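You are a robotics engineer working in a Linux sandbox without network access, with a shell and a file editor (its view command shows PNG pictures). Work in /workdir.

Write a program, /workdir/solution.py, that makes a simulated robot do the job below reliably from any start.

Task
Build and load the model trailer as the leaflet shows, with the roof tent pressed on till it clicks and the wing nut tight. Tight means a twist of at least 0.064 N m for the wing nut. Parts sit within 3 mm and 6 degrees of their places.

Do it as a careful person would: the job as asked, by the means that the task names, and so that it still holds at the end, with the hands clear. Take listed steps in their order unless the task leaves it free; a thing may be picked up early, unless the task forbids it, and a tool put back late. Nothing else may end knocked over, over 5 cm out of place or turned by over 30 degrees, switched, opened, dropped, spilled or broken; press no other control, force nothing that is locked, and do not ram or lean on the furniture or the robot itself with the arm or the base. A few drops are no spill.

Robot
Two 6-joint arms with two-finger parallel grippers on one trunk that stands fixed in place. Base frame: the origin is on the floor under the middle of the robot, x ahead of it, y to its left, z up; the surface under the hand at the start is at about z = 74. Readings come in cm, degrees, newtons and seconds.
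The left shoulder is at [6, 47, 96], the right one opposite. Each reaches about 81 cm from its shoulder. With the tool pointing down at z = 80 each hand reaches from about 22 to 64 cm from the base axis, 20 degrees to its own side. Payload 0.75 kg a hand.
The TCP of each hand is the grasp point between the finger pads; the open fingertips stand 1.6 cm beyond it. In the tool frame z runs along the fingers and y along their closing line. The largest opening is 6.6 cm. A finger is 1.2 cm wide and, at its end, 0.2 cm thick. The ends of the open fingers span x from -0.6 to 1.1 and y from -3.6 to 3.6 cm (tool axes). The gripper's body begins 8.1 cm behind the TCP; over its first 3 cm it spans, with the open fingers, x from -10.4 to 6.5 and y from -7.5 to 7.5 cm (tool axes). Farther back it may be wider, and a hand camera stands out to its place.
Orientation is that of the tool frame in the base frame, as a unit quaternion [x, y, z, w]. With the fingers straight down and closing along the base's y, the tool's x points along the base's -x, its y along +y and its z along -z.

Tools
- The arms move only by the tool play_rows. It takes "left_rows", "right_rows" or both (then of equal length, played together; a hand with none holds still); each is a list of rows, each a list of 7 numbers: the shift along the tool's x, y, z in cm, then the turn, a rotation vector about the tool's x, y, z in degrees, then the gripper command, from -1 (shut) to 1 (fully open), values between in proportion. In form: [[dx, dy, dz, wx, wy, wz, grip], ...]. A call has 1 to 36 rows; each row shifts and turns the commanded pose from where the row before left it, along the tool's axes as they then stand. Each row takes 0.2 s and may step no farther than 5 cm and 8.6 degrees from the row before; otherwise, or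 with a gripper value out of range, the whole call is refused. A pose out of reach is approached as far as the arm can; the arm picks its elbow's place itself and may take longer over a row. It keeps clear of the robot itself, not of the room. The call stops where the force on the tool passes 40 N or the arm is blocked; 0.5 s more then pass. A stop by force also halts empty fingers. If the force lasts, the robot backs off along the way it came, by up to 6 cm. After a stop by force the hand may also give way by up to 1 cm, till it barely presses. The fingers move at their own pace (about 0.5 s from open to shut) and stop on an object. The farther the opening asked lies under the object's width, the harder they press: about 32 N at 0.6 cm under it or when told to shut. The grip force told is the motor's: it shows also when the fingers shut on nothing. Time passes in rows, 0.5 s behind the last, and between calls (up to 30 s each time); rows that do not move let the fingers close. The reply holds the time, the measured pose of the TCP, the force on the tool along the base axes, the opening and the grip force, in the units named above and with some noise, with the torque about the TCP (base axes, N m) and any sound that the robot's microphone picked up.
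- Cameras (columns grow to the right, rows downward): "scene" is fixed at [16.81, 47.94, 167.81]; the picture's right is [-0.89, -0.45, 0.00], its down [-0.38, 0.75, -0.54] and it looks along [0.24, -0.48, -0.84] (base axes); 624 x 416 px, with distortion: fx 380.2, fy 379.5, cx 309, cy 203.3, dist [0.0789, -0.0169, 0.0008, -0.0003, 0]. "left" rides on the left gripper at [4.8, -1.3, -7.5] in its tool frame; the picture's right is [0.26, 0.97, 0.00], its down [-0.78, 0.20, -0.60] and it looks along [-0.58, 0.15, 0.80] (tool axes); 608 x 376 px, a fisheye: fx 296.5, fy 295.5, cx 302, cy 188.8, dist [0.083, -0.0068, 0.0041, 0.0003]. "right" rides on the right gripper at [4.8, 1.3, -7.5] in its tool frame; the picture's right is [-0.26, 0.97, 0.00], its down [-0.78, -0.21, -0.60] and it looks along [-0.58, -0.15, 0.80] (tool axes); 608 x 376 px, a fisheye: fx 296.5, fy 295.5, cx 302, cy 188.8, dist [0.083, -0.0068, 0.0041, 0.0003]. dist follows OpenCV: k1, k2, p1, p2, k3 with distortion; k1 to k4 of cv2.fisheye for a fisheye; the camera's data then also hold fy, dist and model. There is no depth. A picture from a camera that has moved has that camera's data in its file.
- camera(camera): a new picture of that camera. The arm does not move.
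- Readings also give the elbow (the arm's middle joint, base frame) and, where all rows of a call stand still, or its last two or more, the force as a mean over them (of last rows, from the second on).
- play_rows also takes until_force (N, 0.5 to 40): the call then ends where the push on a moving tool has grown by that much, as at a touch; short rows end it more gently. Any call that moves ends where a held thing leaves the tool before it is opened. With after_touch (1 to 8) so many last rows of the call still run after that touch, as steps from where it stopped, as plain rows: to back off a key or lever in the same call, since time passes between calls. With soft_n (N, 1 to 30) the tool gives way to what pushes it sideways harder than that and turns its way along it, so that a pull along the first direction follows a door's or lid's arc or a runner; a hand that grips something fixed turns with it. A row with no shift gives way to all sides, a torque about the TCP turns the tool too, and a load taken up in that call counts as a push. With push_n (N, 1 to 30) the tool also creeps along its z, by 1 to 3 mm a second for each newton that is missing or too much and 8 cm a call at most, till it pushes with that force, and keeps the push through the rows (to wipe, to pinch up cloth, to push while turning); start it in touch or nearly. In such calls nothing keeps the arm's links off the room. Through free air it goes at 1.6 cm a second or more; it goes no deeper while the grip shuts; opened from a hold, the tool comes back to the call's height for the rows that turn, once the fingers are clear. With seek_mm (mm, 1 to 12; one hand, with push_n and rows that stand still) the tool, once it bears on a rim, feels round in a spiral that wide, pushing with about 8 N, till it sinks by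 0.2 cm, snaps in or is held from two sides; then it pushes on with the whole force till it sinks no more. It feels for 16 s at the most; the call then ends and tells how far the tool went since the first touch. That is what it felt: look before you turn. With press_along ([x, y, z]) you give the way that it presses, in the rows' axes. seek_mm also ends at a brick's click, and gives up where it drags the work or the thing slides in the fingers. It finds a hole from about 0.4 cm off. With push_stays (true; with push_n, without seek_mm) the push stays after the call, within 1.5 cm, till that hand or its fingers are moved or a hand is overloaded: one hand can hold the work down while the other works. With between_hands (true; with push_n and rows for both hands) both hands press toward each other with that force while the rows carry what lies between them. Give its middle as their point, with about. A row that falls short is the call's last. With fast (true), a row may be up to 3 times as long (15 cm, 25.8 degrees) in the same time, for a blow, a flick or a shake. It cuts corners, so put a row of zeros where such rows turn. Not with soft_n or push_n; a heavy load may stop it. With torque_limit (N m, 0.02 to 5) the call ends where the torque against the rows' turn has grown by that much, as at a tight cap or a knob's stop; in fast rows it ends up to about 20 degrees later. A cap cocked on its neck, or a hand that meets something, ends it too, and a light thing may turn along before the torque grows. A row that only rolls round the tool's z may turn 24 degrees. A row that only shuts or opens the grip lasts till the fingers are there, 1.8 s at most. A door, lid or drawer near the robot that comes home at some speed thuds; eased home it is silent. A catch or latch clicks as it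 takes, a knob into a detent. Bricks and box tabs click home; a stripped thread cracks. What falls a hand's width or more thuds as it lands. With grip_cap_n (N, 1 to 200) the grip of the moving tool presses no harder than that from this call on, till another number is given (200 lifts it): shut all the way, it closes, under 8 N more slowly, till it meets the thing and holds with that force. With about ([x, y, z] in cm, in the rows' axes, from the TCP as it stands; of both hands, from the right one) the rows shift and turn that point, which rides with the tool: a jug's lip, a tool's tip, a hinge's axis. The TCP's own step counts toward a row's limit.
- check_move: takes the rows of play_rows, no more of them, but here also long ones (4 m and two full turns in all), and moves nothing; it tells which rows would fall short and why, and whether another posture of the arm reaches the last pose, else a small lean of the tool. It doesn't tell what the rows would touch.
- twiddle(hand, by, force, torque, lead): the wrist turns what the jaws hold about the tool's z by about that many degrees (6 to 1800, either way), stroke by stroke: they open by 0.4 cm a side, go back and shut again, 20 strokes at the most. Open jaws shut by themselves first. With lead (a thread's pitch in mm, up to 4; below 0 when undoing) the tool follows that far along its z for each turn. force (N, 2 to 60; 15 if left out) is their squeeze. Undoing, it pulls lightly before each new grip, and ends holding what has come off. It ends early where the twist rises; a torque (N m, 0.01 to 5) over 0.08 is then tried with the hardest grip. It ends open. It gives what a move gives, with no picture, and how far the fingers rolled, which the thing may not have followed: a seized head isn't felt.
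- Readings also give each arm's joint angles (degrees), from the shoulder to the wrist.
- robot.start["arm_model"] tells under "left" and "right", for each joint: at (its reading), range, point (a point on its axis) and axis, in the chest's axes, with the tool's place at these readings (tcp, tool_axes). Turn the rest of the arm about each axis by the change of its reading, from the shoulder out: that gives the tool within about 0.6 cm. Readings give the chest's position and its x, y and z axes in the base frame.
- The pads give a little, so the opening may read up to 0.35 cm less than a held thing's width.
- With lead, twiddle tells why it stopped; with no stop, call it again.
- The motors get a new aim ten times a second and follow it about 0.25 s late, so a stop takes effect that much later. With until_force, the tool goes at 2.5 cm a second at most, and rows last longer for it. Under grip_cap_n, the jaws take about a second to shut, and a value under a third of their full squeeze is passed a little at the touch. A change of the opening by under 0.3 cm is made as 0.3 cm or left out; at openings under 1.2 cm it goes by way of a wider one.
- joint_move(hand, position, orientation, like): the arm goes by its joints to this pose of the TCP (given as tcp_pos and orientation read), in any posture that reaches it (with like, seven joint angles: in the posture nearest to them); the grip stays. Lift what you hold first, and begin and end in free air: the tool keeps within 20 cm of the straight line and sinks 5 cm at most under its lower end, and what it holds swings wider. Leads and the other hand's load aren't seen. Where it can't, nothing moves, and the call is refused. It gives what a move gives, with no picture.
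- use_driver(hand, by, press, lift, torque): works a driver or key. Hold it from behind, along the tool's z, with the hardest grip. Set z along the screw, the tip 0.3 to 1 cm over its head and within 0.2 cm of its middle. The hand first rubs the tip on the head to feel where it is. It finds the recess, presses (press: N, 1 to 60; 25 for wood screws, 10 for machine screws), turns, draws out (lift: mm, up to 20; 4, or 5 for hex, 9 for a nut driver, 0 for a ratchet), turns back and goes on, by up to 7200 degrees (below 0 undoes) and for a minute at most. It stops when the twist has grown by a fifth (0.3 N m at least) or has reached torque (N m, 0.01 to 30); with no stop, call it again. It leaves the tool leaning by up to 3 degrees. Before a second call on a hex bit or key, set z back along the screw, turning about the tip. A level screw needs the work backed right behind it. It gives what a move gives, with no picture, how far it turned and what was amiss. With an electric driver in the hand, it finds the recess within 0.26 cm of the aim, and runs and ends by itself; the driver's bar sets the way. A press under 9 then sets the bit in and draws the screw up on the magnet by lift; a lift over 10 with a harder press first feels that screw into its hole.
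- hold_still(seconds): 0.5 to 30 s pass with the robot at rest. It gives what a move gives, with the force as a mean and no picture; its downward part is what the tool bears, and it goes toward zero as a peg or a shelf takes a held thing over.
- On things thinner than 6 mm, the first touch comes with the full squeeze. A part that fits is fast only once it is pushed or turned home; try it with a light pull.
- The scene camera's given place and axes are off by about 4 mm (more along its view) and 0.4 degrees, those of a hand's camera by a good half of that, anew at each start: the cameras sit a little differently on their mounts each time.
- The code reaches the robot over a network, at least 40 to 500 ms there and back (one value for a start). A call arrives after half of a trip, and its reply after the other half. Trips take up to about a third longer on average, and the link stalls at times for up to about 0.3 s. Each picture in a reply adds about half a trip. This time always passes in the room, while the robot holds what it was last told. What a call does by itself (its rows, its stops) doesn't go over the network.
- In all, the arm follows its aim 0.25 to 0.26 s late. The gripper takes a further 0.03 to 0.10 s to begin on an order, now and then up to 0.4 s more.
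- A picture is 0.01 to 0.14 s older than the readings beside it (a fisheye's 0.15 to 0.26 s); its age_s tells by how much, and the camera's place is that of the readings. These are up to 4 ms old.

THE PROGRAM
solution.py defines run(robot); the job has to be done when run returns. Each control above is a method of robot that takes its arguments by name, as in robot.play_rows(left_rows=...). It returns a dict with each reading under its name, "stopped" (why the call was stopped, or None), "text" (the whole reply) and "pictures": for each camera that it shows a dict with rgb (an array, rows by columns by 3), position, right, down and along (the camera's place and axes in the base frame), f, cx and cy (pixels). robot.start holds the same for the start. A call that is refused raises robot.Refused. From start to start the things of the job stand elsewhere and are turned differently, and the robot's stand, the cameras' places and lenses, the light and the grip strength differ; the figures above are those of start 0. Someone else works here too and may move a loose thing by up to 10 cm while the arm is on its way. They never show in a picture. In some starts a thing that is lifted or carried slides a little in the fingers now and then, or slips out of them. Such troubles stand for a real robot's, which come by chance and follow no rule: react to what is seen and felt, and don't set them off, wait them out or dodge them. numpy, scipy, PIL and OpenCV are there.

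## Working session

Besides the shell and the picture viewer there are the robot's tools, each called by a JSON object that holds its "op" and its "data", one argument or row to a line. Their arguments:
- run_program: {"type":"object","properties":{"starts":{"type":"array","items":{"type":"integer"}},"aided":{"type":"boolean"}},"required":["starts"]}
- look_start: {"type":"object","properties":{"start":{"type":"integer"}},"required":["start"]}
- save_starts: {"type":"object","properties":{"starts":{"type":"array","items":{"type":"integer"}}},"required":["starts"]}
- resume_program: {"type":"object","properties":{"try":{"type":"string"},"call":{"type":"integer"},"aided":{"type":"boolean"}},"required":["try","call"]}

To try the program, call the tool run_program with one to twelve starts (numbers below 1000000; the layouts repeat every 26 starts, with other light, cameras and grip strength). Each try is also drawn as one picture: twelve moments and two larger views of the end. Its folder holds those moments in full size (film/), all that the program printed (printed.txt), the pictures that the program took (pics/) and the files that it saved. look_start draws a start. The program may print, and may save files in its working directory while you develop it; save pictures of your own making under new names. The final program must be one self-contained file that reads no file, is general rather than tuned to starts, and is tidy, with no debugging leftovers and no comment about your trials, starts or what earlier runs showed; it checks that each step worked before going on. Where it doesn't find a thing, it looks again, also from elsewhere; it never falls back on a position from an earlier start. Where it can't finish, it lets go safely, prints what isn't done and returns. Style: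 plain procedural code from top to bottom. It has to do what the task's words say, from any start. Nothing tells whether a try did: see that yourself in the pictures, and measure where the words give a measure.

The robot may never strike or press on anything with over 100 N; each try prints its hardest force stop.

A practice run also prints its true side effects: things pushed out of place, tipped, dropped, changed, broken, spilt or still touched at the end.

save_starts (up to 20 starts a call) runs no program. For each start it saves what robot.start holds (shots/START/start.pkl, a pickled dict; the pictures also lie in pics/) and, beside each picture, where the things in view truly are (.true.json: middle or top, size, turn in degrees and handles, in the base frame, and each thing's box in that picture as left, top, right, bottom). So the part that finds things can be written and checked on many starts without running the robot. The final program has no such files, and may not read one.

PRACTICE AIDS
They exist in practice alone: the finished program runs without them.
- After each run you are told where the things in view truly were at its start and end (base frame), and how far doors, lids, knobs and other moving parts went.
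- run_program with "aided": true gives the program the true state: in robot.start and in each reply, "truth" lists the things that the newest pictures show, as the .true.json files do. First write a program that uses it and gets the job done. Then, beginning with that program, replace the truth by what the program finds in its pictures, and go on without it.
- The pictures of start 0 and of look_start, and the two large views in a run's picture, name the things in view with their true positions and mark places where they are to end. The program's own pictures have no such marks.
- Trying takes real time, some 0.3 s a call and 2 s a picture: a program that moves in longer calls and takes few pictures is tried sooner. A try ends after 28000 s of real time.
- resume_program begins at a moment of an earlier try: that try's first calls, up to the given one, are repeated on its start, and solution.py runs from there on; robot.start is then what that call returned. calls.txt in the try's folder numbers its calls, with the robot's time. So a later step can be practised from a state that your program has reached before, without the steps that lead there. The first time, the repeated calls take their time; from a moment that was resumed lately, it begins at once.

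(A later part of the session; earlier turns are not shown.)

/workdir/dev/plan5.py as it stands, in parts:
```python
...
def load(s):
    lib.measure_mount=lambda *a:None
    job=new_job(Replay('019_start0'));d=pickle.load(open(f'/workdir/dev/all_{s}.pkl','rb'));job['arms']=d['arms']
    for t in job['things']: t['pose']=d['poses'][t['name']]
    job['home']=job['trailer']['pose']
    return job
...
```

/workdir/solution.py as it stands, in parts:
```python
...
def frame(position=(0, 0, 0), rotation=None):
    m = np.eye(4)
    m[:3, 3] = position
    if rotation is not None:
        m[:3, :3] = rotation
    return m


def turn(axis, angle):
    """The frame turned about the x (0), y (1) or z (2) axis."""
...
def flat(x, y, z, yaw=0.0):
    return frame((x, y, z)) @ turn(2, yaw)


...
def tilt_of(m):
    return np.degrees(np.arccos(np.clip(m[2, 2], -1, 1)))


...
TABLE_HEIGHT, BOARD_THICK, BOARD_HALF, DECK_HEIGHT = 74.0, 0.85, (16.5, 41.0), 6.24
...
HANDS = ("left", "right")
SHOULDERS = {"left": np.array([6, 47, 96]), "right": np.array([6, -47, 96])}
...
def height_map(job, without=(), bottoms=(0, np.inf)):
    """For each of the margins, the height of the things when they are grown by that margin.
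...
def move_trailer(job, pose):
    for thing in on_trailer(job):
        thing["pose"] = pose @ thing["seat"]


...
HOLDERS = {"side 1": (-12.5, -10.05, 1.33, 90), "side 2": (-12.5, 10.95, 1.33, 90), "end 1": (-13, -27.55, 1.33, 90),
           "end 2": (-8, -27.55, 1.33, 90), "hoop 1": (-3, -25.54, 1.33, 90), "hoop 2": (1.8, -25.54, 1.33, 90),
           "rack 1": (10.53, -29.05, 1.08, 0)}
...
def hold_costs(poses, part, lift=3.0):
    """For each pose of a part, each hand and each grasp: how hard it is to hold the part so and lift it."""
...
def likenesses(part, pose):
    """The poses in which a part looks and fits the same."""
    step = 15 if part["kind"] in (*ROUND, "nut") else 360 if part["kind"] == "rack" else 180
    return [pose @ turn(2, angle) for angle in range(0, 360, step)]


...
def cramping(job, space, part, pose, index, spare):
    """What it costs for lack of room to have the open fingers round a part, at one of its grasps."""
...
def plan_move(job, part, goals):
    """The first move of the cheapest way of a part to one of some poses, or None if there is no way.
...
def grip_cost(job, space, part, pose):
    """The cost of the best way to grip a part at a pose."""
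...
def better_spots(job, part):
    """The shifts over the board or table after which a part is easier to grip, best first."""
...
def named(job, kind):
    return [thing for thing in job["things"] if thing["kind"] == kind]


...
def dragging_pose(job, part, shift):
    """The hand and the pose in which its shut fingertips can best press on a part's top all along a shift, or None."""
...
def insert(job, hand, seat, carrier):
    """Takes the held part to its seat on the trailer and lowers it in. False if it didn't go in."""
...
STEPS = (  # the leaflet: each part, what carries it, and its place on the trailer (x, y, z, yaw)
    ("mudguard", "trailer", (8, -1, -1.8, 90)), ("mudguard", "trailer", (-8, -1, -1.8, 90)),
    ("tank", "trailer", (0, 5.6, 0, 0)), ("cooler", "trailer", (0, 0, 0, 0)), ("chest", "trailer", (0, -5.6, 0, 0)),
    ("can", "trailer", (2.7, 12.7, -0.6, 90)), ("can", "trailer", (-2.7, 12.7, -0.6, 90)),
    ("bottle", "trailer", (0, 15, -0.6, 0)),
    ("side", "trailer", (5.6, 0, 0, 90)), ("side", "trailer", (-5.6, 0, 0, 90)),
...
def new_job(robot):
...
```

```bash
cd /workdir; sed -n 2440,2682p solution.py
```

```text
            search_trailer(job, hand)


def roll(job, hand, angle, step, **options):
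    """Rolls the tool about its own axis. False if that was stopped."""
    aim, count = job["arms"][hand]["aim"], int(abs(angle) / step) + 1
    return play(job, hand, [aim @ turn(2, angle * (k + 1) / count) for k in range(count)], **options)


def bear_down(job, hand):
    """Aims the shoulder a little lower than it stands, so that a rolling hand can't creep up and lift the rack."""
    arm = job["arms"][hand]
    joints = arm_joints(hand, arm["aim"])
    joints[1], arm["sense"][1] = max(joints[1], arm["read"][1] + 0.55), 1
    play(job, hand, [arm_pose(hand, joints)])


def tighten(job, hand, friction):
    """Turns the nut on by small steps. True once its twist is ample, or it pries the fingers round."""
    arm, twists = job["arms"][hand], []
    for _ in range(14):
        play(job, hand, [arm["aim"] @ turn(2, 1.5)] * 3)
        twists.append(job["reply"][hand + "_torque"][2] - friction)
        if len(twists) > 1 and (np.mean(twists[-2:]) > AMPLE_TWIST or arm["width"] < arm["held"] - 0.06):
            return True
    return False


def on_stud(job, nut, place):
    local = inverse(job["trailer"]["pose"] @ place) @ nut["pose"]
    return np.hypot(*local[:2, 3]) < 0.45 and -0.4 < local[2, 3] < 1.1 and tilt_of(local) < 15


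def centred(job, nut, place, share):
    """The nut's pose, set upright and moved this share of the way to the stud's axis."""
    local = inverse(job["trailer"]["pose"] @ place) @ nut["pose"]
    return job["trailer"]["pose"] @ place @ flat(*local[:2, 3] * (1 - share), np.clip(local[2, 3], 0.05, 0.6), yaw_of(local))


def wings_grasp(hand, pose):
    """The grasp on the nut's wings that leaves the wrist room to turn it on."""
    grasps = (pose @ turn(2, flip) @ WINGS_GRIP for flip in (0, 180))
    return min(grasps, key=lambda grasp: abs(arm_joints(hand, grasp)[5] + 65))


def screw_down(job, hand, nut, place):
    """With the open fingers round the nut, runs it down by half turns and tightens it. False if it doesn't come tight."""
    arm, frictions, tight = job["arms"][hand], [job["reply"][hand + "_torque"][2]], False
    for _ in range(18):
        roll(job, hand, -180 * np.floor((arm["read"][5] + 150) / 180), 8)
        nut["pose"], view = centred(job, nut, place, 1), look(job, hand)
        sight_trailer(job, view, "rack", 0.1)
        seen = sight(job, view, nut, 0.15, 3)
        if seen and not on_stud(job, nut, place):
            break
        nut["pose"] = centred(job, nut, place, 0.5 if seen else 1)
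        settle(job, hand, wings_grasp(hand, nut["pose"]), 0.1, 2)
        bear_down(job, hand)
        set_opening(job, hand, 0)
        gripped = abs(arm["width"] - WINGS) < 0.35
        arm.update(hold=inverse(tool_pose(job, hand)) @ nut["pose"], held=arm["width"])
        if gripped and not roll(job, hand, 150 - arm["read"][5], 6, torque_limit=0.06):
            tight = tighten(job, hand, np.clip(np.median(frictions), 0, 0.1))
        nut["pose"] = held_pose(job, hand)
        frictions.append(job["reply"][hand + "_torque"][2])
        set_opening(job, hand, WINGS_FREE)
        if tight or not gripped:
            break
    nut["pose"] = centred(job, nut, place, 1)
    withdraw(job, hand)
    return tight


def fasten(job, hand, place):
    """Starts the held nut on the stud and screws it down. Gives its seat, or None if it isn't tight there."""
    arm, trailer, nut = job["arms"][hand], job["trailer"], job["arms"][hand]["load"]
    bear_down(job, hand)
    roll(job, hand, 150 - arm["read"][5], 8)
    nut["pose"], arm["load"] = held_pose(job, hand), None
    set_opening(job, hand, WINGS_FREE)
    for attempt in range(4):
        if attempt:
            grasp = wings_grasp(hand, centred(job, nut, place, 1))
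            travel(job, hand, backed(grasp, 4))
            set_opening(job, hand, WINGS_FREE)
            glide(job, hand, backed(grasp, 0.5), 0.7)
        tight = screw_down(job, hand, nut, place)
        seat = place @ turn(2, yaw_of(inverse(trailer["pose"] @ place) @ nut["pose"]))
        if sits(job, hand, nut, seat, "rack") and tight:
            return seat
        if nut["pose"] is None or not on_stud(job, nut, place):
            break
    return None


def put_on(job, move, part, place, carrier):
    """Puts the held part into its seat and leaves it there. Gives that seat, or None if it doesn't sit there."""
    hand, trailer = move["hand"], job["trailer"]
    seat = raised(inverse(level_trailer(job)) @ move["goal"], -LET_GO.get(part["kind"], 0))
    if part["kind"] == "nut":
        seats = np.array(likenesses(part, place))
        seat = seats[np.abs(arm_joints(hand, trailer["pose"] @ seats @ move["grasp"])[:, 5] + 135).argmin()]
    entered = insert(job, hand, seat, carrier)
    if not entered and part["kind"] in PEGGED and holding(job, hand):
        entered = insert(job, hand, seat, carrier)
    if not holding(job, hand):
        withdraw(job, hand)
        if clicked(job, part):
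            part["pose"] = trailer["pose"] @ seat
        elif gap(part["pose"], trailer["pose"] @ seat)[0] > 4 or part["kind"] in ("tent", "nut"):
            search(job, part)
            return None
    elif not entered:
        part["failed"].append((hand, move["grasp"]))
        if not put_back(job, hand):
            search(job, part)
        return None
    elif part["kind"] == "nut":
        return fasten(job, hand, place)
    else:
        let_go(job, hand, PLAY_TO_LEAVE)
    return seat if clicked(job, part) or sits(job, hand, part, seat, carrier) else None


def fit_part(job, kind, carrier, place):
    """Brings a part of this kind to its place. False if that can't be done."""
    trailer, place = job["trailer"], flat(*place)
    loose = [part for part in named(job, kind) if part["seat"] is None]
    part = min(loose, key=lambda part: np.inf if part["pose"] is None else gap(part["pose"], trailer["pose"] @ place)[0])
    for _ in range(10):
        if (part["pose"] is None and not search(job, part)) or (kind == "nut" and on_stud(job, part, place)):
            return False
        move_trailer(job, level_trailer(job))
        move = plan_move(job, part, likenesses(part, trailer["pose"] @ raised(place, LET_GO.get(kind, 0))))
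        if move is None and not drag_free(job, part):
            return False
        if move is None or not take(job, part, move):
            continue
        while move["then"] not in ("seat", "rest") and hand_over(job, move):
            move = move["then"]
        hand = move["hand"]
        if move["then"] == "seat":
            part["seat"] = put_on(job, move, part, place, carrier)
        elif not holding(job, hand):
            search(job, part)
        elif not (set_down(job, hand, move["goal"]) if move["then"] == "rest" else put_back(job, hand)):
            search(job, part)
        if part["seat"] is not None:
            return True
    return False


# ---------------------------------------------------------------------------------------------
# The job.
# ---------------------------------------------------------------------------------------------
MODELS = {"board": board_model, "trailer": trailer_model, "mudguard": mudguard_model, "tank": tank_model,
          "cooler": cooler_model, "chest": chest_model, "can": can_model, "bottle": bottle_model,
          "side": side_model, "end": end_model, "hoop": hoop_model, "rack": rack_model, "wheel": wheel_model,
          "tent": tent_model, "nut": nut_model}
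STEPS = (  # the leaflet: each part, what carries it, and its place on the trailer (x, y, z, yaw)
    ("mudguard", "trailer", (8, -1, -1.8, 90)), ("mudguard", "trailer", (-8, -1, -1.8, 90)),
    ("tank", "trailer", (0, 5.6, 0, 0)), ("cooler", "trailer", (0, 0, 0, 0)), ("chest", "trailer", (0, -5.6, 0, 0)),
    ("can", "trailer", (2.7, 12.7, -0.6, 90)), ("can", "trailer", (-2.7, 12.7, -0.6, 90)),
    ("bottle", "trailer", (0, 15, -0.6, 0)),
    ("side", "trailer", (5.6, 0, 0, 90)), ("side", "trailer", (-5.6, 0, 0, 90)),
    ("end", "trailer", (0, 9.4, 0, 0)), ("end", "trailer", (0, -9.4, 0, 0)),
    ("hoop", "trailer", (0, 9.4, 0, 0)), ("hoop", "trailer", (0, -9.4, 0, 0)),
    ("rack", "hoop", (0, 0, 7.33, 0)),
    ("wheel", "rack", (0, -5.22, 7.75, 0)), ("tent", "rack", (0, 3.7, 7.8, 90)),
    ("nut", "rack", (0, -5.22, 10.0, 0)))
STAGES = {0: 1, 1: 10, 10: 14, 14: 18}  # the steps before which the trailer may be drawn, and the next such step
CHECKS = {11, 13, 17}  # the steps after which the trailer is looked over


def new_job(robot):
    job = {"robot": robot, "reply": robot.start, "gripper": gripper_model(), "things": [], "snaps": 0,
           "lenses": robot.start["pictures"],
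           "arms": {hand: new_arm(robot.start, hand) for hand in HANDS}}
    for kind, model in MODELS.items():
        shape = make_shape(*model(), 0.6 if kind == "board" else 0.3)
        points = None if kind == "board" else skin(shape["solids"], 0.5)
        grasps = grasps_of(kind, points) if kind in GRIPS else None
        for number in range(2 if kind in ("mudguard", "can", "side", "end", "hoop") else 1):
            job["things"].append({"name": f"{kind} {number + 1}", "kind": kind, "shape": shape, "skin": points,
                                  "grasps": grasps, "pose": None, "failed": [], "refits": 0, "seat": None})
    job["board"], job["trailer"] = job["things"][:2]
    job["trailer"]["seat"] = np.eye(4)
    for hand in HANDS:
        job["arms"][hand]["mount"] = measure_mount(job, hand, robot.start["pictures"][hand])
    return job


def undone(job):
    """The numbers of the steps whose parts aren't at their places."""
    return [number for number, (kind, _, place) in enumerate(STEPS)
            if not any(part["seat"] is not None and gap(part["seat"], flat(*place))[0] < 1 for part in named(job, kind))]


def make_room(job, number):
    """Draws the trailer to a handier stand, if a stage begins with this step or its place is beyond reach."""
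    now = [STEPS[k] for k in undone(job) if k < STAGES.get(number, number + 1)]
    if number in STAGES or reach_costs(job, [level_trailer(job)], now).max() == BEYOND_REACH:
        stand = best_stand(job, now, [STEPS[k] for k in undone(job)[len(now):]])
        if stand is not None:
            draw_trailer(job, stand, now)


def build(job):
    """Takes the steps in their order, till one of them can't be done."""
    checks = set(CHECKS)
    while undone(job):
        number = undone(job)[0]
        make_room(job, number)
        if not fit_part(job, *STEPS[number]):
            return
        if number in checks:
            checks.remove(number)
            inspect(job)


def finish(job):
    """Puts back what is still held, takes both hands away and tells what is left undone."""
    for hand, arm in job["arms"].items():
        if holding(job, hand):
            put_back(job, hand)
        arm["opening"] = WIDE_OPEN
        park(job, hand)
    left = [STEPS[number][0] for number in undone(job)]
    print("Not done: " + ", ".join(left) if left else "The trailer is built: the tent clicked and the wing nut is tight.")


def run(robot):
    job = new_job(robot)
    try:
        views = survey(job) or survey(job)
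        if views:
            find_parts(job, views)
            views.clear()
            job["home"] = job["trailer"]["pose"]
            build(job)
    except robot.Refused as refusal:
        print("A move was refused:", refusal)
    finish(job)
```

```bash
cd /workdir; ls dev | tr '\n' ' '; echo; ls shots | tr '\n' ' '; echo; sed -n 1405,1437p solution.py; sed -n 287,296p solution.py; sed -n 572,632p solution.py; sed -n 745,822p solution.py
```

```text
__pycache__ all_0.pkl all_1.pkl all_11.pkl all_12.pkl all_13.pkl all_15.pkl all_16.pkl all_17.pkl all_18.pkl all_19.pkl all_2.pkl all_20.pkl all_22.pkl all_24.pkl all_25.pkl all_3.pkl all_4.pkl all_5.pkl all_6.pkl all_7.pkl all_8.pkl all_9.pkl ba5.pkl ba5b.pkl ba5c.pkl bias.py body.py body2.py body3.py c1.py c2.py calib1.py cam.py cams5.pkl col.pkl col.py cover.py d1.py d2.py d3.py dab.py drv.py e1.py edge1.py f1.py f2.py final_v10.py found_1.pkl found_11.pkl found_12.pkl found_16.pkl found_17.pkl found_2.pkl found_20.pkl found_22.pkl found_25.pkl found_5.pkl found_7.pkl found_8.pkl fz.py g1.py h1.py h2.py ins.py ins2.py jan.py jd.py jd2.py jd3.py jd4.py jn.py jx.py kin.py lib.py lint.py m1.py map1.py meas.py mem.py mkjobs.py models_new.py multi.py n1.py ov.py p1.txt p2.txt plan1.pkl plan1.py plan2.py plan3.py plan4.py plan5.py pv.py q.py q1.py q2.py q3.py q4.py q5.py q6.py r1.py r2.py r3.py r4.py r5.py rays.txt resurvey.py rs1.txt rs2.txt s1.py say.py seq.py sfm1.pkl sfm1.py sfm2.pkl sfm2.py sheet.py src_v1 src_v10 src_v2 src_v3 src_v4 src_v5 src_v6 src_v7 src_v8 src_v9 st.py t1.py t10.py t11.py t12.py t13.py t14.py t15.py t16.py t2.py t3.py t4.py t5.py t6.py t7.py t8.py t9.py tail.py tstat.py tune.py tune_a.py tune_b.py tune_c.py tune_d.py tune_e.py tune_f.py v171.py v2.py w1.py w2.py x_body.py x_dab.py x_drop.py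 x_far.py x_fine.py x_ins.py x_joint.py x_joint2.py x_nut.py x_steps.py x_survey.py x_survey2.py x_wheel.py z.py z2.py z3.py z4.py 
0 1 10 11 12 13 14 15 16 17 18 19 2 20 21 22 23 24 25 3 4 5 6 7 8 9 
               (ACROSS_X, 5.5, [(0, s * 1.0, 2.3) for s in SIDES], 0.3, 1.9)],
    "chest": [(ACROSS_Y, 3.45, [(0, 0, 1.65)], 0.25, 0), (ACROSS_X, 5.8, [(0, 0, 1.65)], 0.25, 0.6),
              (ACROSS_Y, 3.5, [(s * 1.8, 0, 1.9) for s in SIDES], 0.25, 1.5)],
    "can": [(ACROSS_Y, 1.58, [(0, 0, 2.6)], 0.2, 0), (ACROSS_X, 3.36, [(0, 0, 2.5), (0, 0, 1.2)], 0.1, 0.1),
            (ACROSS_Z, 4.47, [(0, 0, 2.23)], 0.15, 0.5)],
    "bottle": [(ALL_ROUND, 2.16, [(0, 0, 2.2), (0, 0, 1.2)], 0.3, 0), (ACROSS_Z, 4.38, [(0, 0, 2.19)], 0.3, 0.5)],
    "mudguard": [(ACROSS_Y, 2.6, [(0, 0, 2.05)], 0.5, 0), (ACROSS_Y, 2.6, [(s * 1.8, 0, 2.05) for s in SIDES], 0.5, 1.2),
                 (ASKEW, 2.6, [(0, 0, 2.05)], 0.7, MAKESHIFT),
                 (ACROSS_Y, 2.6, [(s * 4.4, 0, 0.12) for s in SIDES], 0.5, MAKESHIFT),
                 (ACROSS_Z, 0.23, [(s * 4.5, 0, 0.12) for s in SIDES], 0.2, MAKESHIFT)],
    "side": [(ACROSS_Y, 0.56, [(x, 0, 1.7) for x in (0, -2, 2, -4, 4, -6.7, 6.7)], 0.5, 0),
             *((ACROSS_Z, 2.72, [(x, 0, 1.36) for x in (0, -3.6, 3.6, -7.5, 7.5)], *way) for way in FLAT_GRIPS)],
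    "end": [*((ACROSS_Y, 0.56, [(x, 0, z) for x in (0, -1.6, 1.6, -4, 4)], 0.5, cost) for z, cost in ((1.7, 0), (2.3, 0.3))),
            *((ACROSS_Z, 2.72, [(x, 0, 1.36) for x in (-1.4, 1.4, -4.5, 4.5)], *way) for way in FLAT_GRIPS)],
    "hoop": [(ACROSS_Y, 0.86, [(x, 0, 6.9) for x in (0, -1.8, 1.8, -5.2, 5.2)], 0.7, 0),
             *((ACROSS_X, 0.86, [(s * 5.6, 0, z) for s in SIDES for z in (2.2, 4.8)], 0.15 + depth, cost)
               for depth, cost in FLAT_GRIPS),
             *((ACROSS_Z, 0.83, [(x, 0, 6.92) for x in (0, -1.8, 1.8)], 0.15 + depth, cost) for depth, cost in FLAT_GRIPS)],
    "rack": [(ACROSS_X, 0.45, [(x, y, 0.85) for x in (-5.07, 5.07) for y in (0, -2.2, 2.2)], 0.45, 0)],
    "wheel": [(ALL_ROUND, 5.66, [(0, 0, 1.1)], 0.35, 0)],
    "tent": [(ACROSS_Y, 5.18, [(0, 0, 1.45)], 0.35, 0), (ACROSS_Y, 5.18, [(s * 2.9, 0, 1.45) for s in SIDES], 0.35, 1.5),
             (ACROSS_Z, 2.38, [(s * 3.0, t * 1.4, 1.19) for s in SIDES for t in SIDES], 0.3, MAKESHIFT)],
    "nut": [(ACROSS_X, 3.02, [(0, 0, 1.1)], 0.65, 0), (ACROSS_X, 3.02, [(0, 0, 1.3)], 0.2, 1.5),
            (ACROSS_Y, 1.26, [(0, 0, 0.6)], 0.25, 1.0)]}
LET_GO = {"mudguard": 0.5, "nut": 0.45}  # how high over its seat the hand stops lowering a part
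CRAMPED = (7.0, 1.0, 0.3, 0.0)
PLAY_TO_TAKE, PLAY_TO_LEAVE, RELAY_COST, HANDOVER_COST = 0.8, 0.4, 2.0, 14.0
HANDOVER_RUN = 14  # how far the hands come and go straight at a handover
IN_THE_AIR = np.array([frame((x, y, 102), rotation) for x in (31, 38) for y in (-8, 0, 8)
                       for rotation in Rotation.random(3000, random_state=0).as_matrix()])
TABLE_EDGE, STRIP = -21.0, -19.2  # along the board's x: the table's edge, and a line on the table before the board


def can_model():
    return [slab(1.68, 0.79, 0, 3.9, 0.22), slab(1.07, 0.18, 4.15, 4.47)], [], []


def bottle_model():
    radius, collar, top = 1.08, 0.7, 4.38
    body = lathe(0, 0, [(0.92, 0), (radius, 0.15), (radius, 2.95), (0.97, 3.3), (0.6, 3.65)], 24)
    return [body, lathe(0, 0, [(collar, 3.65), (collar, top)])], [circle_mark(0, 0, top, 0.48)], []


JOINT_LIMITS = np.array([(-110, -60, ELBOW_BEND + 14, -110, 12, -168), (110, 67, 160, 110, 120, 168)])
FRICTION_LAG = np.array([0.09, 0.7, 0.27, 0.1, 0.17, 0.1])
LEAST_STEP = np.array([0.04, 0.12, 0.1, 0.1, 0.1, 0.15])
MOST_BIAS = np.array([0.6, 1.5, 1.8, 1.5, 1.2, 1.2])
WIDE_OPEN = 6.6


def other_hand(hand):
    return HANDS[hand == "left"]


def elbow_pose(hand, q):
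    return frame(SHOULDERS[hand]) @ turn(2, q[0]) @ turn(1, q[1] + ELBOW_BEND) @ frame((0, 0, UPPER_ARM))


def arm_pose(hand, q):
    """The tool's frame at these joint angles."""
    wrist = elbow_pose(hand, q) @ turn(1, q[2] - ELBOW_BEND) @ frame((0, 0, FOREARM))
    return wrist @ turn(2, q[3]) @ turn(1, q[4]) @ turn(2, q[5]) @ frame((0, 0, HAND_LENGTH))


def arm_joints(hand, poses):
    """Joint angles for one tool frame or many. Out of reach, the elbow comes out straight."""
    wrist = poses[..., :3, 3] - HAND_LENGTH * poses[..., :3, 2] - SHOULDERS[hand]
    waist = np.arctan2(wrist[..., 1], wrist[..., 0])
    bend = np.arccos(np.clip(((wrist**2).sum(-1) - UPPER_ARM**2 - FOREARM**2) / (2 * UPPER_ARM * FOREARM), -1, 1))
    upper = np.arctan2(np.hypot(wrist[..., 0], wrist[..., 1]), wrist[..., 2])
    upper -= np.arctan2(FOREARM * np.sin(bend), UPPER_ARM + FOREARM * np.cos(bend))
    c, s, down, out = np.cos(waist), np.sin(waist), np.cos(upper + bend), np.sin(upper + bend)
    forearm = np.stack([c * down, s * down, -out, -s, c, 0 * c, c * out, s * out, down], -1)
    m = forearm.reshape(*np.shape(c), 3, 3) @ poses[..., :3, :3]
    joints = [waist, upper, bend, np.arctan2(m[..., 1, 2], m[..., 0, 2]),
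              np.arccos(np.clip(m[..., 2, 2], -1, 1)), np.arctan2(m[..., 2, 1], -m[..., 2, 0])]
    return np.degrees(np.stack(joints, -1)) + (0, -ELBOW_BEND, ELBOW_BEND, 0, 0, 0)


def strain(hand, poses):
    """How hard tool frames are for an arm: 0 well inside its ranges, infinite beyond them."""
    joints = arm_joints(hand, poses)
    room = np.minimum(joints - JOINT_LIMITS[0], JOINT_LIMITS[1] - joints) / (10, 10, 30, 40, 20, 20)
    return np.where(room.min(-1) > 0.1, (np.clip(1 - room, 0, 1) ** 2).sum(-1), np.inf)


def read_joints(reply, hand):
    """The joint readings, sharpened by the finer reading of the TCP."""
    mirror = -1 if hand == "left" else 1
    joints = np.delete(reply[hand + "_joint angles"], 2) * (mirror, 1, 1, mirror, 1, mirror)
    here = arm_pose(hand, joints)[:3, 3]
    rates = np.array([arm_pose(hand, joints + step)[:3, 3] - here for step in 0.01 * np.eye(6)]) / 0.01
    return joints + rates @ np.linalg.solve(rates.T @ rates + 0.02 * np.eye(3), reply[hand + "_tcp_pos"] - here)


def new_arm(reply, hand):
    """sense is the way that each joint last ran; bias is where it rests from its target, friction aside."""
    read = read_joints(reply, hand)
    return {"read": read, "aim": arm_pose(hand, read), "offsets": np.zeros(6), "sense": np.ones(6),
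            "bias": np.array([0, 0.4, 0, 0, 0, 0]), "opening": WIDE_OPEN, "width": reply[hand + "_gripper_width"],
            "load": None, "parked": False, "posts": []}


def tool_pose(job, hand):
# ---------------------------------------------------------------------------------------------
CELL, MAP_CORNER, MAP_SIZE = 0.1, np.array([10, -75]), (900, 1500)
MARGINS = (0.1, 0.3, 0.6, 1.2, 2.0)
TRUNK = [block(10, 17.5, -75, 75, 70, 85)] + [block(10, 19.3, s * 39, s * 57, 70, 88) for s in SIDES]


def skin(solids, spacing):
    """Points spread over the surfaces of convex solids."""
    points = []
    for corners in solids:
        for a, b, c in corners[ConvexHull(corners).simplices]:
            n = int(max(np.linalg.norm([b - a, c - a, c - b], axis=1)) / spacing * 1.5) + 1
            i, j = np.nonzero(np.add.outer(np.arange(n + 1), np.arange(n + 1)) <= n)
            points.append(a + np.outer(i, b - a) / n + np.outer(j, c - a) / n)
    points = np.concatenate([*solids, *points])
    return points[np.unique(np.round(points / spacing), axis=0, return_index=True)[1]]


def gripper_model():
    """The fingers and the housing as shapes, and surface points of a finger and of the gripper's body."""
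    finger = finger_solids(1)
    tip, root = skin([np.concatenate(finger)], 0.25), skin(finger, 0.6)
    body = [block(-2.2, 2.2, -7.5, 7.5, -10.2, -7.0), block(3.6, 6.5, -3.6, 3.6, -11, -6.8),
            block(-10.4, 6.5, -3.2, 3.2, -15, -9.6), block(-3.5, 3.5, -3.5, 3.5, -24, -9.6)]
    return {"fingers": {side: make_shape(finger_solids(side)) for side in SIDES}, "housing": make_shape(body, spacing=5),
            "finger": np.vstack([tip[tip[:, 2] > -2], root[root[:, 2] < -2]]), "body": skin(body, 1.2)}


def height_map(job, without=(), bottoms=(0, np.inf)):
    """For each of the margins, the height of the things when they are grown by that margin.
    Only solids count whose bottoms lie between the given heights."""
    heights = np.full(MAP_SIZE, job["board"]["pose"][2, 3] - BOARD_THICK, np.float32)
    solids = [carry(thing["pose"], solid) for thing in job["things"] for solid in thing["shape"]["solids"]
              if thing["pose"] is not None and thing["name"] not in without]
    solids = [solid for solid in TRUNK + solids if bottoms[0] < solid[:, 2].min() < bottoms[1]]
    for solid in sorted(solids, key=lambda solid: solid[:, 2].max()):
        cells = np.round((solid[:, 1::-1] - MAP_CORNER[::-1]) / CELL).astype(np.int32)
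        cv2.fillConvexPoly(heights, cv2.convexHull(cells), float(solid[:, 2].max()))
    grown, kernels = [], [cv2.getStructuringElement(kind, (3, 3)) for kind in (cv2.MORPH_CROSS, cv2.MORPH_RECT)]
    for step in range(1, round(MARGINS[-1] / CELL) + 1):
        heights = cv2.dilate(heights, kernels[step % 2])
        if round(step * CELL, 2) in MARGINS:
            grown.append(heights + step * CELL)
    return grown


def heights_over(heights, points):
    cells = np.clip(np.round((points[:, :2] - MAP_CORNER) / CELL).astype(int), 0, np.array(MAP_SIZE) - 1)
    return points[:, 2] - heights[cells[:, 0], cells[:, 1]]


def headroom(heights, points):
    """How far the lowest of the points lies above a height map."""
    return heights_over(heights, points).min()


def finger_points(job, *openings):
    finger = job["gripper"]["finger"]
    return np.vstack([(finger + (0, opening / 2, 0)) * (1, side, 1) for side in SIDES for opening in openings])


def clearance(job, space, pose, fingers):
    """0 if the hand at this pose would touch something, up to 3 with ample room."""
    fingers, body = carry(pose, fingers), carry(pose, job["gripper"]["body"])
    level = 0
    while level < 3 and headroom(space[level], fingers) > 0 and headroom(space[level + 2], body) > 0:
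        level += 1
    return level


def limb_points(job, hand, joints):
    """Points on an arm from its elbow to its fingertips."""
    tool = arm_pose(hand, joints)
    forearm = np.linspace(backed(tool, HAND_LENGTH)[:3, 3], elbow_pose(hand, joints)[:3, 3], 8)
    gripper = np.vstack([job["gripper"]["body"][::3], finger_points(job, WIDE_OPEN)[::9]])
    return np.vstack([carry(tool, gripper), *(forearm[:, None] + 5 * unit(slab(1, 1, -1, 1)))])
```

```bash
cd /workdir; ls -t dev/*.py | head -12; grep -l "plan_move" dev/*.py | grep -v final | head; ls shots/14 shots/14/pics; python3 -c "
import json;print(json.dumps(json.load(open('/workdir/shots/14/pics/000_scene.true.json')))[:2500])"
```

```text
dev/m1.py
dev/final_v10.py
dev/z4.py
dev/z3.py
dev/z2.py
dev/lint.py
dev/v2.py
dev/t16.py
dev/v171.py
dev/r5.py
dev/t14.py
dev/t15.py
dev/d2.py
dev/f2.py
dev/h1.py
dev/plan2.py
dev/plan4.py
dev/plan5.py
dev/x_ins.py
dev/x_wheel.py
shots/14:
pics
start.pkl

shots/14/pics:
000_left.json
000_left.png
000_left.true.json
000_right.json
000_right.png
000_right.true.json
000_scene.json
000_scene.png
000_scene.true.json
{"time_s": 0.0, "things": [{"name": "model water tank", "centre": [57.0, 30.2, 76.8], "size": [4.2, 5.6, 3.9], "yaw": -90.0, "tilt": 0, "foot_top_z": [74.9, 78.8], "box": [324, 95, 343, 114]}, {"name": "model cool box", "centre": [64.6, 25.5, 76.3], "size": [4.1, 5.5, 3.4], "yaw": 123.0, "tilt": 10, "foot_top_z": [74.0, 78.5], "box": [349, 98, 369, 119]}, {"name": "model tool chest", "centre": [57.0, 15.4, 76.4], "size": [3.4, 5.8, 3.1], "yaw": -90.0, "tilt": 0, "foot_top_z": [74.9, 78.0], "box": [340, 131, 361, 148]}, {"name": "model gas bottle", "centre": [49.0, 18.2, 77.1], "size": [2.2, 2.2, 4.4], "yaw": -90.0, "tilt": 0, "foot_top_z": [74.9, 79.3], "box": [322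, 134, 329, 145]}, {"name": "model fuel can", "centre": [29.6, 36.0, 76.7], "size": [3.4, 1.6, 4.5], "yaw": 89.0, "tilt": 18, "foot_top_z": [74.0, 79.3], "box": [250, 109, 257, 123]}, {"name": "model mudguard", "centre": [41.5, 27.7, 76.0], "size": [10.2, 2.6, 2.2], "yaw": -90.0, "tilt": 0, "foot_top_z": [74.9, 77.1], "box": [286, 114, 303, 140]}, {"name": "long side panel", "centre": [33.5, 4.2, 77.0], "size": [17.6, 0.6, 3.9], "yaw": -90.0, "tilt": 0, "foot_top_z": [75.1, 79.0], "box": [287, 165, 295, 182]}, {"name": "short end panel", "centre": [38.0, -34.3, 77.0], "size": [10.0, 0.6, 3.9], "yaw": -90.0, "tilt": 0, "foot_top_z": [75.1, 79.0], "box": [351, 283, 368, 319]}, {"name": "rack hoop", "centre": [47.8, -32.3, 79.8], "size": [12.1, 0.9, 9.4], "yaw": -90.0, "tilt": 0, "foot_top_z": [75.1, 84.5], "box": [377, 258, 403, 302]}, {"name": "model fuel can", "centre": [48.8, 36.8, 76.2], "size": [3.4, 1.6, 4.5], "yaw": 178.0, "tilt": 0, "foot_top_z": [74.0, 78.5], "box": [300, 96, 310, 103]}, {"name": "model mudguard", "centre": [34.5, 27.7, 76.0], "size": [10.2, 2.6, 2.2], "yaw": -90.0, "tilt": 0, "foot_top_z": [74.9, 77.1], "box": [268, 121, 285, 147]}, {"name": "long side panel", "centre": [33.5, -16.8, 77.0], "size": [17.6, 0.6, 3.9], "yaw": -90.0, "tilt": 0, "foot_top_z": [75.1, 79.0], "box": [314, 229, 335, 278]}, {"name": "short end panel", "centre": [33.0, -34.3, 77.0], "size": [10.0, 0.6, 3.9], "yaw": -90.0, "tilt": 0, "foot_top_z": [75.1, 79.0], "box": [336, 290, 352, 325]}, {"name": "rack hoop", "centre": [43.0, -32.3, 79.8], "size": [12.1, 0.9, 9.4], "yaw": -90.0, "tilt": 0, "foot_top_z": [75.1, 84.5], "box": [362, 265, 387, 309]}, {"name": "roof rack", "centre": [56.5, -35.8, 77.6], "size": [20.2, 10.6, 3.5], "yaw": -90.0, "tilt": 0, "foot_top_z": [75.9, 79.4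], "box": [387, 245, 45
```

```bash
cd /workdir; cat dev/z4.py | head -60; cat dev/f2.py | head -60; sed -n 1371,1398p solution.py; grep -n "^HOLDERS" -A4 solution.py; sed -n 1750,1754p solution.py; sed -n 1075,1083p solution.py
```

```text
from st import *
import lib
for run,call in (('033_start280',1405),('033_start292',1542)):
    d,L=load_log(run); job=job_at(run,call)
    class R:
        def play_rows(self,**k):
            print({a:np.round(b,2) for a,b in k.items()}); return L[call][2]
    job['robot']=R(); note_reply(job,L[call][2])
    arm=job['arms']['right']; arm['aim']=arm_pose('right',arm['read']+(0,-1.2,0.2,0,0,0))
    bear_down(job,'right'); print(arm_joints('right',arm['aim'])-arm['read'],arm['sense'])
    job['snaps']=1
    print(press_home.__code__.co_names)
    print([t['refits'] for t in job['things']][:3])
from st import *
import lib,sys
for run,call,name,at in (('025_start135',240,'tank 1',(64.72,15.48,76.9,1.48,125.4,126.95)),('025_start135',292,'chest 1',None),('025_start137',489,'nut 1',(29.33,11.33,74.51,-37.14,114.2,132.88))):
    job=job_at(run,call);p=thing(job,name)
    if at: p['pose']=from_twist(np.array(at))
    for a in job['arms'].values(): a['load']=None
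    print(name,p['pose'].round(2)[:3])
    c=hold_costs([p['pose']],p)[0].min(0);sp=height_map(job,[name])
    ks=np.argsort(c)[:np.isfinite(c).sum()]
    print(' holds',len(ks),'free',sum(cramping(job,sp,p,p['pose'],k,0.8)<np.inf for k in ks), 'grip cost',grip_cost(job,sp,p,p['pose']))
    fs=list(free_shifts(job,p));print(' shifts',len(fs),[s.round(1)[:2].tolist() for s in fs[:8]])
    sp=better_spots(job,p);print(' better',len(sp),[s.round(1)[:2].tolist() for s in sp[:24:3]])
    for s in sp[:24:3]:
        h,pose=dragging_pose(job,p,s);print('  ',s,h,h and 180-tilt_of(pose))
    pl=[flat(*s[2]) for s in STEPS if s[0]==p['kind']][0]
    m=plan_move(job,p,likenesses(p,job['trailer']['pose']@raised(pl,LET_GO.get(p['kind'],0))));print(' plan',m and (m['hand'],m['then'] if isinstance(m['then'],str) else 'hand'))
def find_parts(job, views):
    """Checks that the holders hold their parts, and searches the views for all other parts."""
    held = [thing for thing in job["things"] if thing["name"] in HOLDERS]
    for part in held:
        part["pose"] = job["board"]["pose"] @ flat(*HOLDERS[part["name"]])
    for part in held:
        near = best_views(job, part, carry(part["pose"], part["skin"].mean(0)), views, 3)
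        poses = [part["pose"] @ turn(2, yaw) for yaw in (0, 180)[:1 + (part["kind"] == "rack")]]
        fits = [agree(job, part, pose, doubt_about(part, pose, 0.15, 1.2), near) for pose in poses]
        score, pose = max(fits, key=lambda fit: fit[0])
        part["pose"] = pose if score > FOUND else None
    for kind in SEARCH_ORDER:
        for part in job["things"]:
            if part["kind"] == kind and part["pose"] is None:
                score, part["pose"] = locate(job, part, views, likely_spots(job, part, views))


# ---------------------------------------------------------------------------------------------
# Planning: which hand takes a part how, and where it sets it down on the way if it has to.
# ---------------------------------------------------------------------------------------------
FINGERTIP = np.array([0.4, 0, 1.66])
HAND_CORNERS = np.array([(-0.1, 0, 1.66), (0.92, 0, 1.66), (6.9, 0, -6.3), (-10.8, 0, -9.1)])
ACROSS_X, ACROSS_Y, ACROSS_Z = [turn(2, 90)], [np.eye(4)], [turn(0, 90)]
ALL_ROUND, ASKEW = [turn(2, angle) for angle in range(0, 180, 15)], [turn(0, s * 13) for s in SIDES]
MAKESHIFT = 4.0  # the cost of a grip that only serves to take a part to a better spot or to the other hand
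FLAT_GRIPS = ((0.15, MAKESHIFT), (0.0, MAKESHIFT + 1))  # the depths and costs of grips on a thin part that lies flat
GRIPS = {  # closing lines, the width there, points to hold, how far the fingertips go past them, and a cost
    "trailer": [(ACROSS_Y, 1.36, [(-8.2, 3.3, -2.05)], 0.7, 0)],
1324:HOLDERS = {"side 1": (-12.5, -10.05, 1.33, 90), "side 2": (-12.5, 10.95, 1.33, 90), "end 1": (-13, -27.55, 1.33, 90),
1325-           "end 2": (-8, -27.55, 1.33, 90), "hoop 1": (-3, -25.54, 1.33, 90), "hoop 2": (1.8, -25.54, 1.33, 90),
1326-           "rack 1": (10.53, -29.05, 1.08, 0)}
1327-SEARCH_ORDER = ("tank", "chest", "can", "bottle", "mudguard", "wheel", "cooler", "tent", "side", "end", "hoop",
1328-                "rack", "nut")
def level_trailer(job):
    pose = job["trailer"]["pose"]
    return flat(*pose[:2, 3], job["board"]["pose"][2, 3] + DECK_HEIGHT, yaw_of(pose))


def on_trailer(job):
    return [thing for thing in job["things"] if thing["seat"] is not None]


def move_trailer(job, pose):
    for thing in on_trailer(job):
        thing["pose"] = pose @ thing["seat"]
```

```bash
cd /workdir; cat > dev/k196.py <<'E'
import sys, pickle, json, time
sys.path.insert(0,'/workdir')
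from solution import *
class R: start=pickle.load(open('/workdir/shots/14/start.pkl','rb'))
job=new_job(R)
job['board']['pose']=flat(46.0,-6.75,74.9,0)
job['trailer']['pose']=flat(46.4,-14.15,74.9+DECK_HEIGHT,1.1)
for t in job['things']:
    if t['name'] in HOLDERS: t['pose']=job['board']['pose']@flat(*HOLDERS[t['name']])
for k,(kind,_,place) in enumerate(STEPS[:12]):
    if k==5: continue
    p=[t for t in named(job,kind) if t['seat'] is None][0]; p['seat']=flat(*place)
move_trailer(job,job['trailer']['pose'])
named(job,'wheel')[0]['pose']=flat(40.5,17.7,74.9,0)
can=[t for t in named(job,'can') if t['seat'] is None][0]
if __name__=='__main__':
  for yaw in (-20,-10,0,10,20,30):
    # lies on its broad side, the handle toward the trailer
    p=turn(2,yaw+90)@turn(0,-90); p=frame((54.2,-1.9,75.7))@p@frame((0,0,-2.235))
    can['pose']=p; t0=time.time()
    sp=height_map(job,[can['name']]); c=hold_costs([p],can)[0]
    free=[(k,h) for h in (0,1) for k in np.flatnonzero(np.isfinite(c[h])) if cramping(job,sp,can,p,k,0.8)<np.inf]
    m=plan_move(job,can,likenesses(can,job['trailer']['pose']@flat(*STEPS[5][2])))
    print(yaw,'top dir',p[:3,2].round(2),'holds',np.isfinite(c).sum(1),'free',len(free),'cost',round(grip_cost(job,sp,can,p),1),'plan',m and (m['hand'],m['then'] if isinstance(m['then'],str) else 'handover',m['width'],m['goal'][:3,3].round(1)),'better',len(better_spots(job,can)),round(time.time()-t0))
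E
python3 dev/k196.py; python3 - <<'E'
import sys, json, cv2, numpy as np
im=cv2.imread('/workdir/runs/034_start196/pics/1028_right.png'); im2=cv2.imread('/workdir/runs/034_start196/pics/1034_right.png')
cv2.imwrite('/workdir/v/f196d.png',np.hstack([cv2.resize(im[20:220,230:470],None,fx=3,fy=3),cv2.resize(im2[20:220,190:430],None,fx=3,fy=3)]))
E
```

```text
-20 top dir [-0.94  0.34  0.  ] holds [12 11] free 0 cost inf plan None better 6 2
-10 top dir [-0.98  0.17  0.  ] holds [ 5 10] free 0 cost inf plan None better 8 1
0 top dir [-1.  0.  0.] holds [ 0 21] free 0 cost inf plan None better 9 1
10 top dir [-0.98 -0.17  0.  ] holds [ 4 18] free 0 cost inf plan None better 12 1
20 top dir [-0.94 -0.34  0.  ] holds [ 7 19] free 0 cost inf plan None better 12 1
30 top dir [-0.87 -0.5   0.  ] holds [ 9 18] free 0 cost inf plan None better 11 1
```

```bash
cd /workdir; cat > dev/k196b.py <<'E'
from k196 import *
for yaw in (0,10):
    p=turn(2,yaw+90)@turn(0,-90); p=frame((54.2,-1.9,75.7))@p@frame((0,0,-2.235)); can['pose']=p
    sp=height_map(job,[can['name']])
    for s in better_spots(job,can):
        h,pose=dragging_pose(job,can,s); print(yaw,s.round(1),h,h and round(180-tilt_of(pose)), round(grip_cost(job,sp,can,frame(s)@p),1))
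    for hand in HANDS: print(hand, np.linalg.norm((p[:3,3]-SHOULDERS[hand])[:2]).round(1))
E
cd dev; python3 k196b.py; sed -n 2355,2441p ../solution.py
```

```text
0 [-1.7  9.8  0. ] None None 0.5
0 [-1.4  7.9  0. ] None None 0.9
0 [-1.   5.9  0. ] None None 1.2
0 [1.7 9.8 0. ] None None 0.6
0 [-2.1 11.8  0. ] None None 0.4
0 [ 2.1 11.8  0. ] None None 0.5
0 [1.  5.9 0. ] None None 1.7
0 [1.4 7.9 0. ] None None 1.4
0 [0.7 3.9 0. ] None None 2.8
left 70.2
right 67.7
10 [-2.1 11.8  0. ] None None 0.2
10 [-1.7  9.8  0. ] None None 0.7
10 [-1.4  7.9  0. ] None None 1.0
10 [1.4 7.9 0. ] None None 1.0
10 [1.7 9.8 0. ] None None 0.9
10 [ 2.1 11.8  0. ] None None 0.6
10 [3.  5.2 0. ] None None 1.7
10 [1.  5.9 0. ] None None 1.8
10 [4.  6.9 0. ] None None 1.7
10 [2.  3.5 0. ] None None 2.4
10 [-1.   5.9  0. ] None None 2.2
10 [-6.  10.4  0. ] None None 7.3
left 70.0
right 67.9
# ---------------------------------------------------------------------------------------------
STANDS = list(product((0, -3, -4.3, -5.2, -5.7, -6, -6.4), (0, -1, -2, -3, -3.6, -5), (10, 5, 0, -10, -20, -27)))
WINGS, WINGS_FREE, WINGS_GRIP = 3.02, 5.2, frame((0, 0, 2.36)) @ turn(2, 90) @ turn(1, 180)
AMPLE_TWIST, BEYOND_REACH = 0.13, 12


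def reach_costs(job, stands, steps):
    """For each of some steps and each stand of the trailer: how hard the step's place is to reach."""
    table, space = np.zeros((len(steps), len(stands))), height_map(job)
    for row, (kind, _, place) in zip(table, steps):
        part, seat = named(job, kind)[0], raised(flat(*place), LET_GO.get(kind, 0))
        costs = seat_costs(np.array(stands) @ seat, part)
        for k in np.flatnonzero(np.isfinite(costs).any((0, 1))):
            costs[..., k] += cramping(job, space, part, job["trailer"]["pose"] @ seat, k, PLAY_TO_LEAVE)
        row += np.minimum(BEYOND_REACH, costs[:, 1].min(1) if part["name"] in HOLDERS else costs.min((1, 2)))
    return table


def best_stand(job, steps, later):
    """The free pose near its home in which the trailer is easiest to work on, also if it ends a little short of it.
    None if it may stay where it is."""
    here, points = level_trailer(job), job["trailer"]["skin"]
    move_trailer(job, here)
    stands = np.array([here] + [frame((x, y, 0)) @ job["home"] @ turn(2, yaw) for x, y, yaw in STANDS])
    costs = 0.8 * reach_costs(job, stands, steps) + 0.2 * reach_costs(job, frame((0.7, 0, 0)) @ stands, steps)
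    costs = costs.sum(0) + 0.3 * reach_costs(job, stands, later).sum(0)
    costs[1:] += [0.8 + 0.02 * abs(yaw) + 0.5 * (np.hypot(x, y) > 4.8) for x, y, yaw in STANDS]
    space = height_map(job, [thing["name"] for thing in on_trailer(job)])
    shadow = points * (1, 1, 0) + (0, 0, 2.5 - DECK_HEIGHT)
    for k in np.argsort(costs):
        way = [blend(here, stands[k], share) for share in (1, 0.7, 0.4)]
        free = all(headroom(space[1], carry(raised(pose, 0.5), points)) > 0 and headroom(space[3], carry(pose, shadow)) > 0
                   for pose in way)
        if k == 0 or (free and trailer_grasp(job, stands[k])):
            return stands[k] if k else None


def trailer_grasp(job, stand):
    """A hand, its grasp in the trailer's frame and the width there: at a bracket, or later on the near side
    panel, at the point that has farthest to go. Pushing is preferred, for a pull can jam the near wheel."""
    panels = [thing for thing in named(job, "side") if thing["seat"] is not None and thing["seat"][0, 3] < 0]
    handle = panels[0] if panels else job["trailer"]
    grasps, space = handle["grasps"], height_map(job, [handle["name"]])
    poses = [handle["pose"], stand @ handle["seat"]]
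    start, end = (carry(pose, grasps["poses"][:, :3, 3]) for pose in poses)
    costs = hold_costs(poses, handle).sum(0)[1] - grasps["costs"] / 2
    costs -= np.linalg.norm(end - start, axis=1) + 0.5 * np.maximum(0, end[:, 0] - start[:, 0])
    for k in np.argsort(costs)[:np.isfinite(costs).sum()]:
        if clearance(job, space, handle["pose"] @ grasps["poses"][k], finger_points(job, grasps["widths"][k] + 0.9)) > 1:
            return "right", handle["seat"] @ grasps["poses"][k], grasps["widths"][k]
    return None


def draw_trailer(job, stand, steps):
    """Slides the trailer over the board to a stand, so nearly that the places of some steps are as well in reach.
    The grip gives a little, so a second draw aims past the stand."""
    trailer, past = job["trailer"], 0
    for attempt in range(4):
        distance, angle = gap(level_trailer(job), stand)
        here, there = reach_costs(job, [frame((0.4, 0, 0)) @ level_trailer(job), stand], steps).T
        near = distance < 0.6 + 0.2 * attempt and angle < 3 + attempt
        handle = trailer_grasp(job, stand)
        if handle is None or (near and (distance < 0.25 or np.all(here < there + BEYOND_REACH / 2))):
            return
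        hand, grasp, width = handle
        job["arms"][hand]["opening"] = WIDE_OPEN
        travel(job, hand, reachable(hand, backed_clear(job, height_map(job), trailer["pose"] @ grasp, 9)))
        if not sight_trailer(job, look(job, hand), "trailer", 0.4):
            search_trailer(job, hand)
            continue
        set_opening(job, hand, width + 0.9)
        glide(job, hand, backed(trailer["pose"] @ grasp, 3.2), 1.5)
        if not (sight_trailer(job, look(job, hand), "trailer", 0.1) and close_on(job, hand, trailer["pose"] @ grasp, width)):
            continue
        hold = inverse(tool_pose(job, hand)) @ level_trailer(job)
        aim, past = blend(level_trailer(job), stand, 1 + past / max(1, distance, angle / 6)), 0.4
        glide(job, hand, aim @ inverse(hold), 0.7, free=False)
        short = aim @ inverse(tool_pose(job, hand) @ hold) @ aim
        if gap(short, aim)[0] < 1.5:
            glide(job, hand, flat(*short[:2, 3], stand[2, 3], yaw_of(short)) @ inverse(hold), 0.7, free=False)
        move_trailer(job, tool_pose(job, hand) @ hold)
        relax(job, hand)
        set_opening(job, hand, width + 0.8)
        withdraw(job, hand, 10)
        if not sight_trailer(job, look(job, hand), "trailer", 0.8):
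            search_trailer(job, hand)
```

```bash
cd /workdir; cat > dev/m2.py <<'E'
import glob, json, numpy as np, pickle
out={}
for s in range(194,204):
    f=sorted(glob.glob(f'/workdir/runs/034_start{s}/pics/*.png'),key=lambda p:int(p.split('/')[-1].split('_')[0]))
    f=[p for p in f if 'scene' not in p]
    J=[json.load(open(p[:-4]+'.json')) for p in f]
    P=np.array([j['position'] for j in J]); A=np.array([j['along'] for j in J])
    ev=[]
    for i in range(12,len(f)-1):
        if f[i].split('_')[-1]!=f[i+1].split('_')[-1]: continue
        # where the two lines of sight come closest
        M=np.c_[A[i],-A[i+1]]; 
        if np.linalg.norm(P[i]-P[i+1])<4: continue
        q=P[i:i+2]+28*A[i:i+2]
        if np.linalg.norm(q[0]-q[1])<3.5 and abs(q[:,2].mean()-74.9)<2.0:
            ev.append((i,f[i].split('/')[-1][:-4],q.mean(0).round(0).tolist()))
    last=open(f'/workdir/runs/034_start{s}/calls.txt').read().split('\n')[-2]
    print(s,len(f),last,[(e[1],e[2][:2]) for e in ev]); out[s]=(f,ev)
pickle.dump(out,open('/tmp/m2.pkl','wb'))
E
python3 dev/m2.py; sed -n 923,939p solution.py; grep -nE "open\(|imwrite|pickle|print\(|^import|^from|truth" solution.py
```

```text
194 292 1277 2205.9 s play_rows []
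195 276 1328 2606.2 s play_rows []
196 232 979 1846.8 s play_rows []
197 268 1165 2008.0 s play_rows []
198 282 1298 2469.6 s play_rows []
199 312 1359 2504.8 s play_rows []
200 302 1401 2364.0 s play_rows []
201 278 1260 2240.7 s play_rows []
202 296 1473 2783.7 s play_rows []
203 296 1321 2385.3 s play_rows []
def look_pose(job, hand, point, distance, yaw, lean=0.0, toward=0.0, lowest=0.0):
    """An easy pose near the wished one from which the point shows between the fingertips, or None."""
    mount = job["arms"][hand]["mount"]
    ahead = mount[:3, 3] + unit((-0.38, -0.08 * mount[1, 3], 1)) * distance
    wish = pointing(yaw, lean, toward)
    turns = np.array([pointing(yaw + more, tilt, bearing) for more in (0, -30, 30, -60, 60)
                      for tilt in range(0, 56, 5) for bearing in range(0, 360, 30)])
    poses = frame(point) @ turns @ frame(-ahead)
    change = np.arccos(np.clip((np.einsum("nij,ij->n", turns, wish) - 2) / 2, -1, 1))
    costs = np.where(poses[:, 2, 3] > lowest, strain(hand, poses) + 2 * change, np.inf)
    space, fingers = height_map(job), finger_points(job, WIDE_OPEN)
    for k in np.argsort(costs)[:60]:
        if costs[k] < np.inf and clearance(job, space, raised(poses[k], -2), fingers) == 3:
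            return poses[k]
    return None


7:from itertools import chain, product
9:import cv2
10:import numpy as np
11:from scipy.optimize import least_squares
12:from scipy.spatial import ConvexHull, KDTree
13:from scipy.spatial.transform import Rotation
2668:    print("Not done: " + ", ".join(left) if left else "The trailer is built: the tent clicked and the wing nut is tight.")
2681:        print("A move was refused:", refusal)
```

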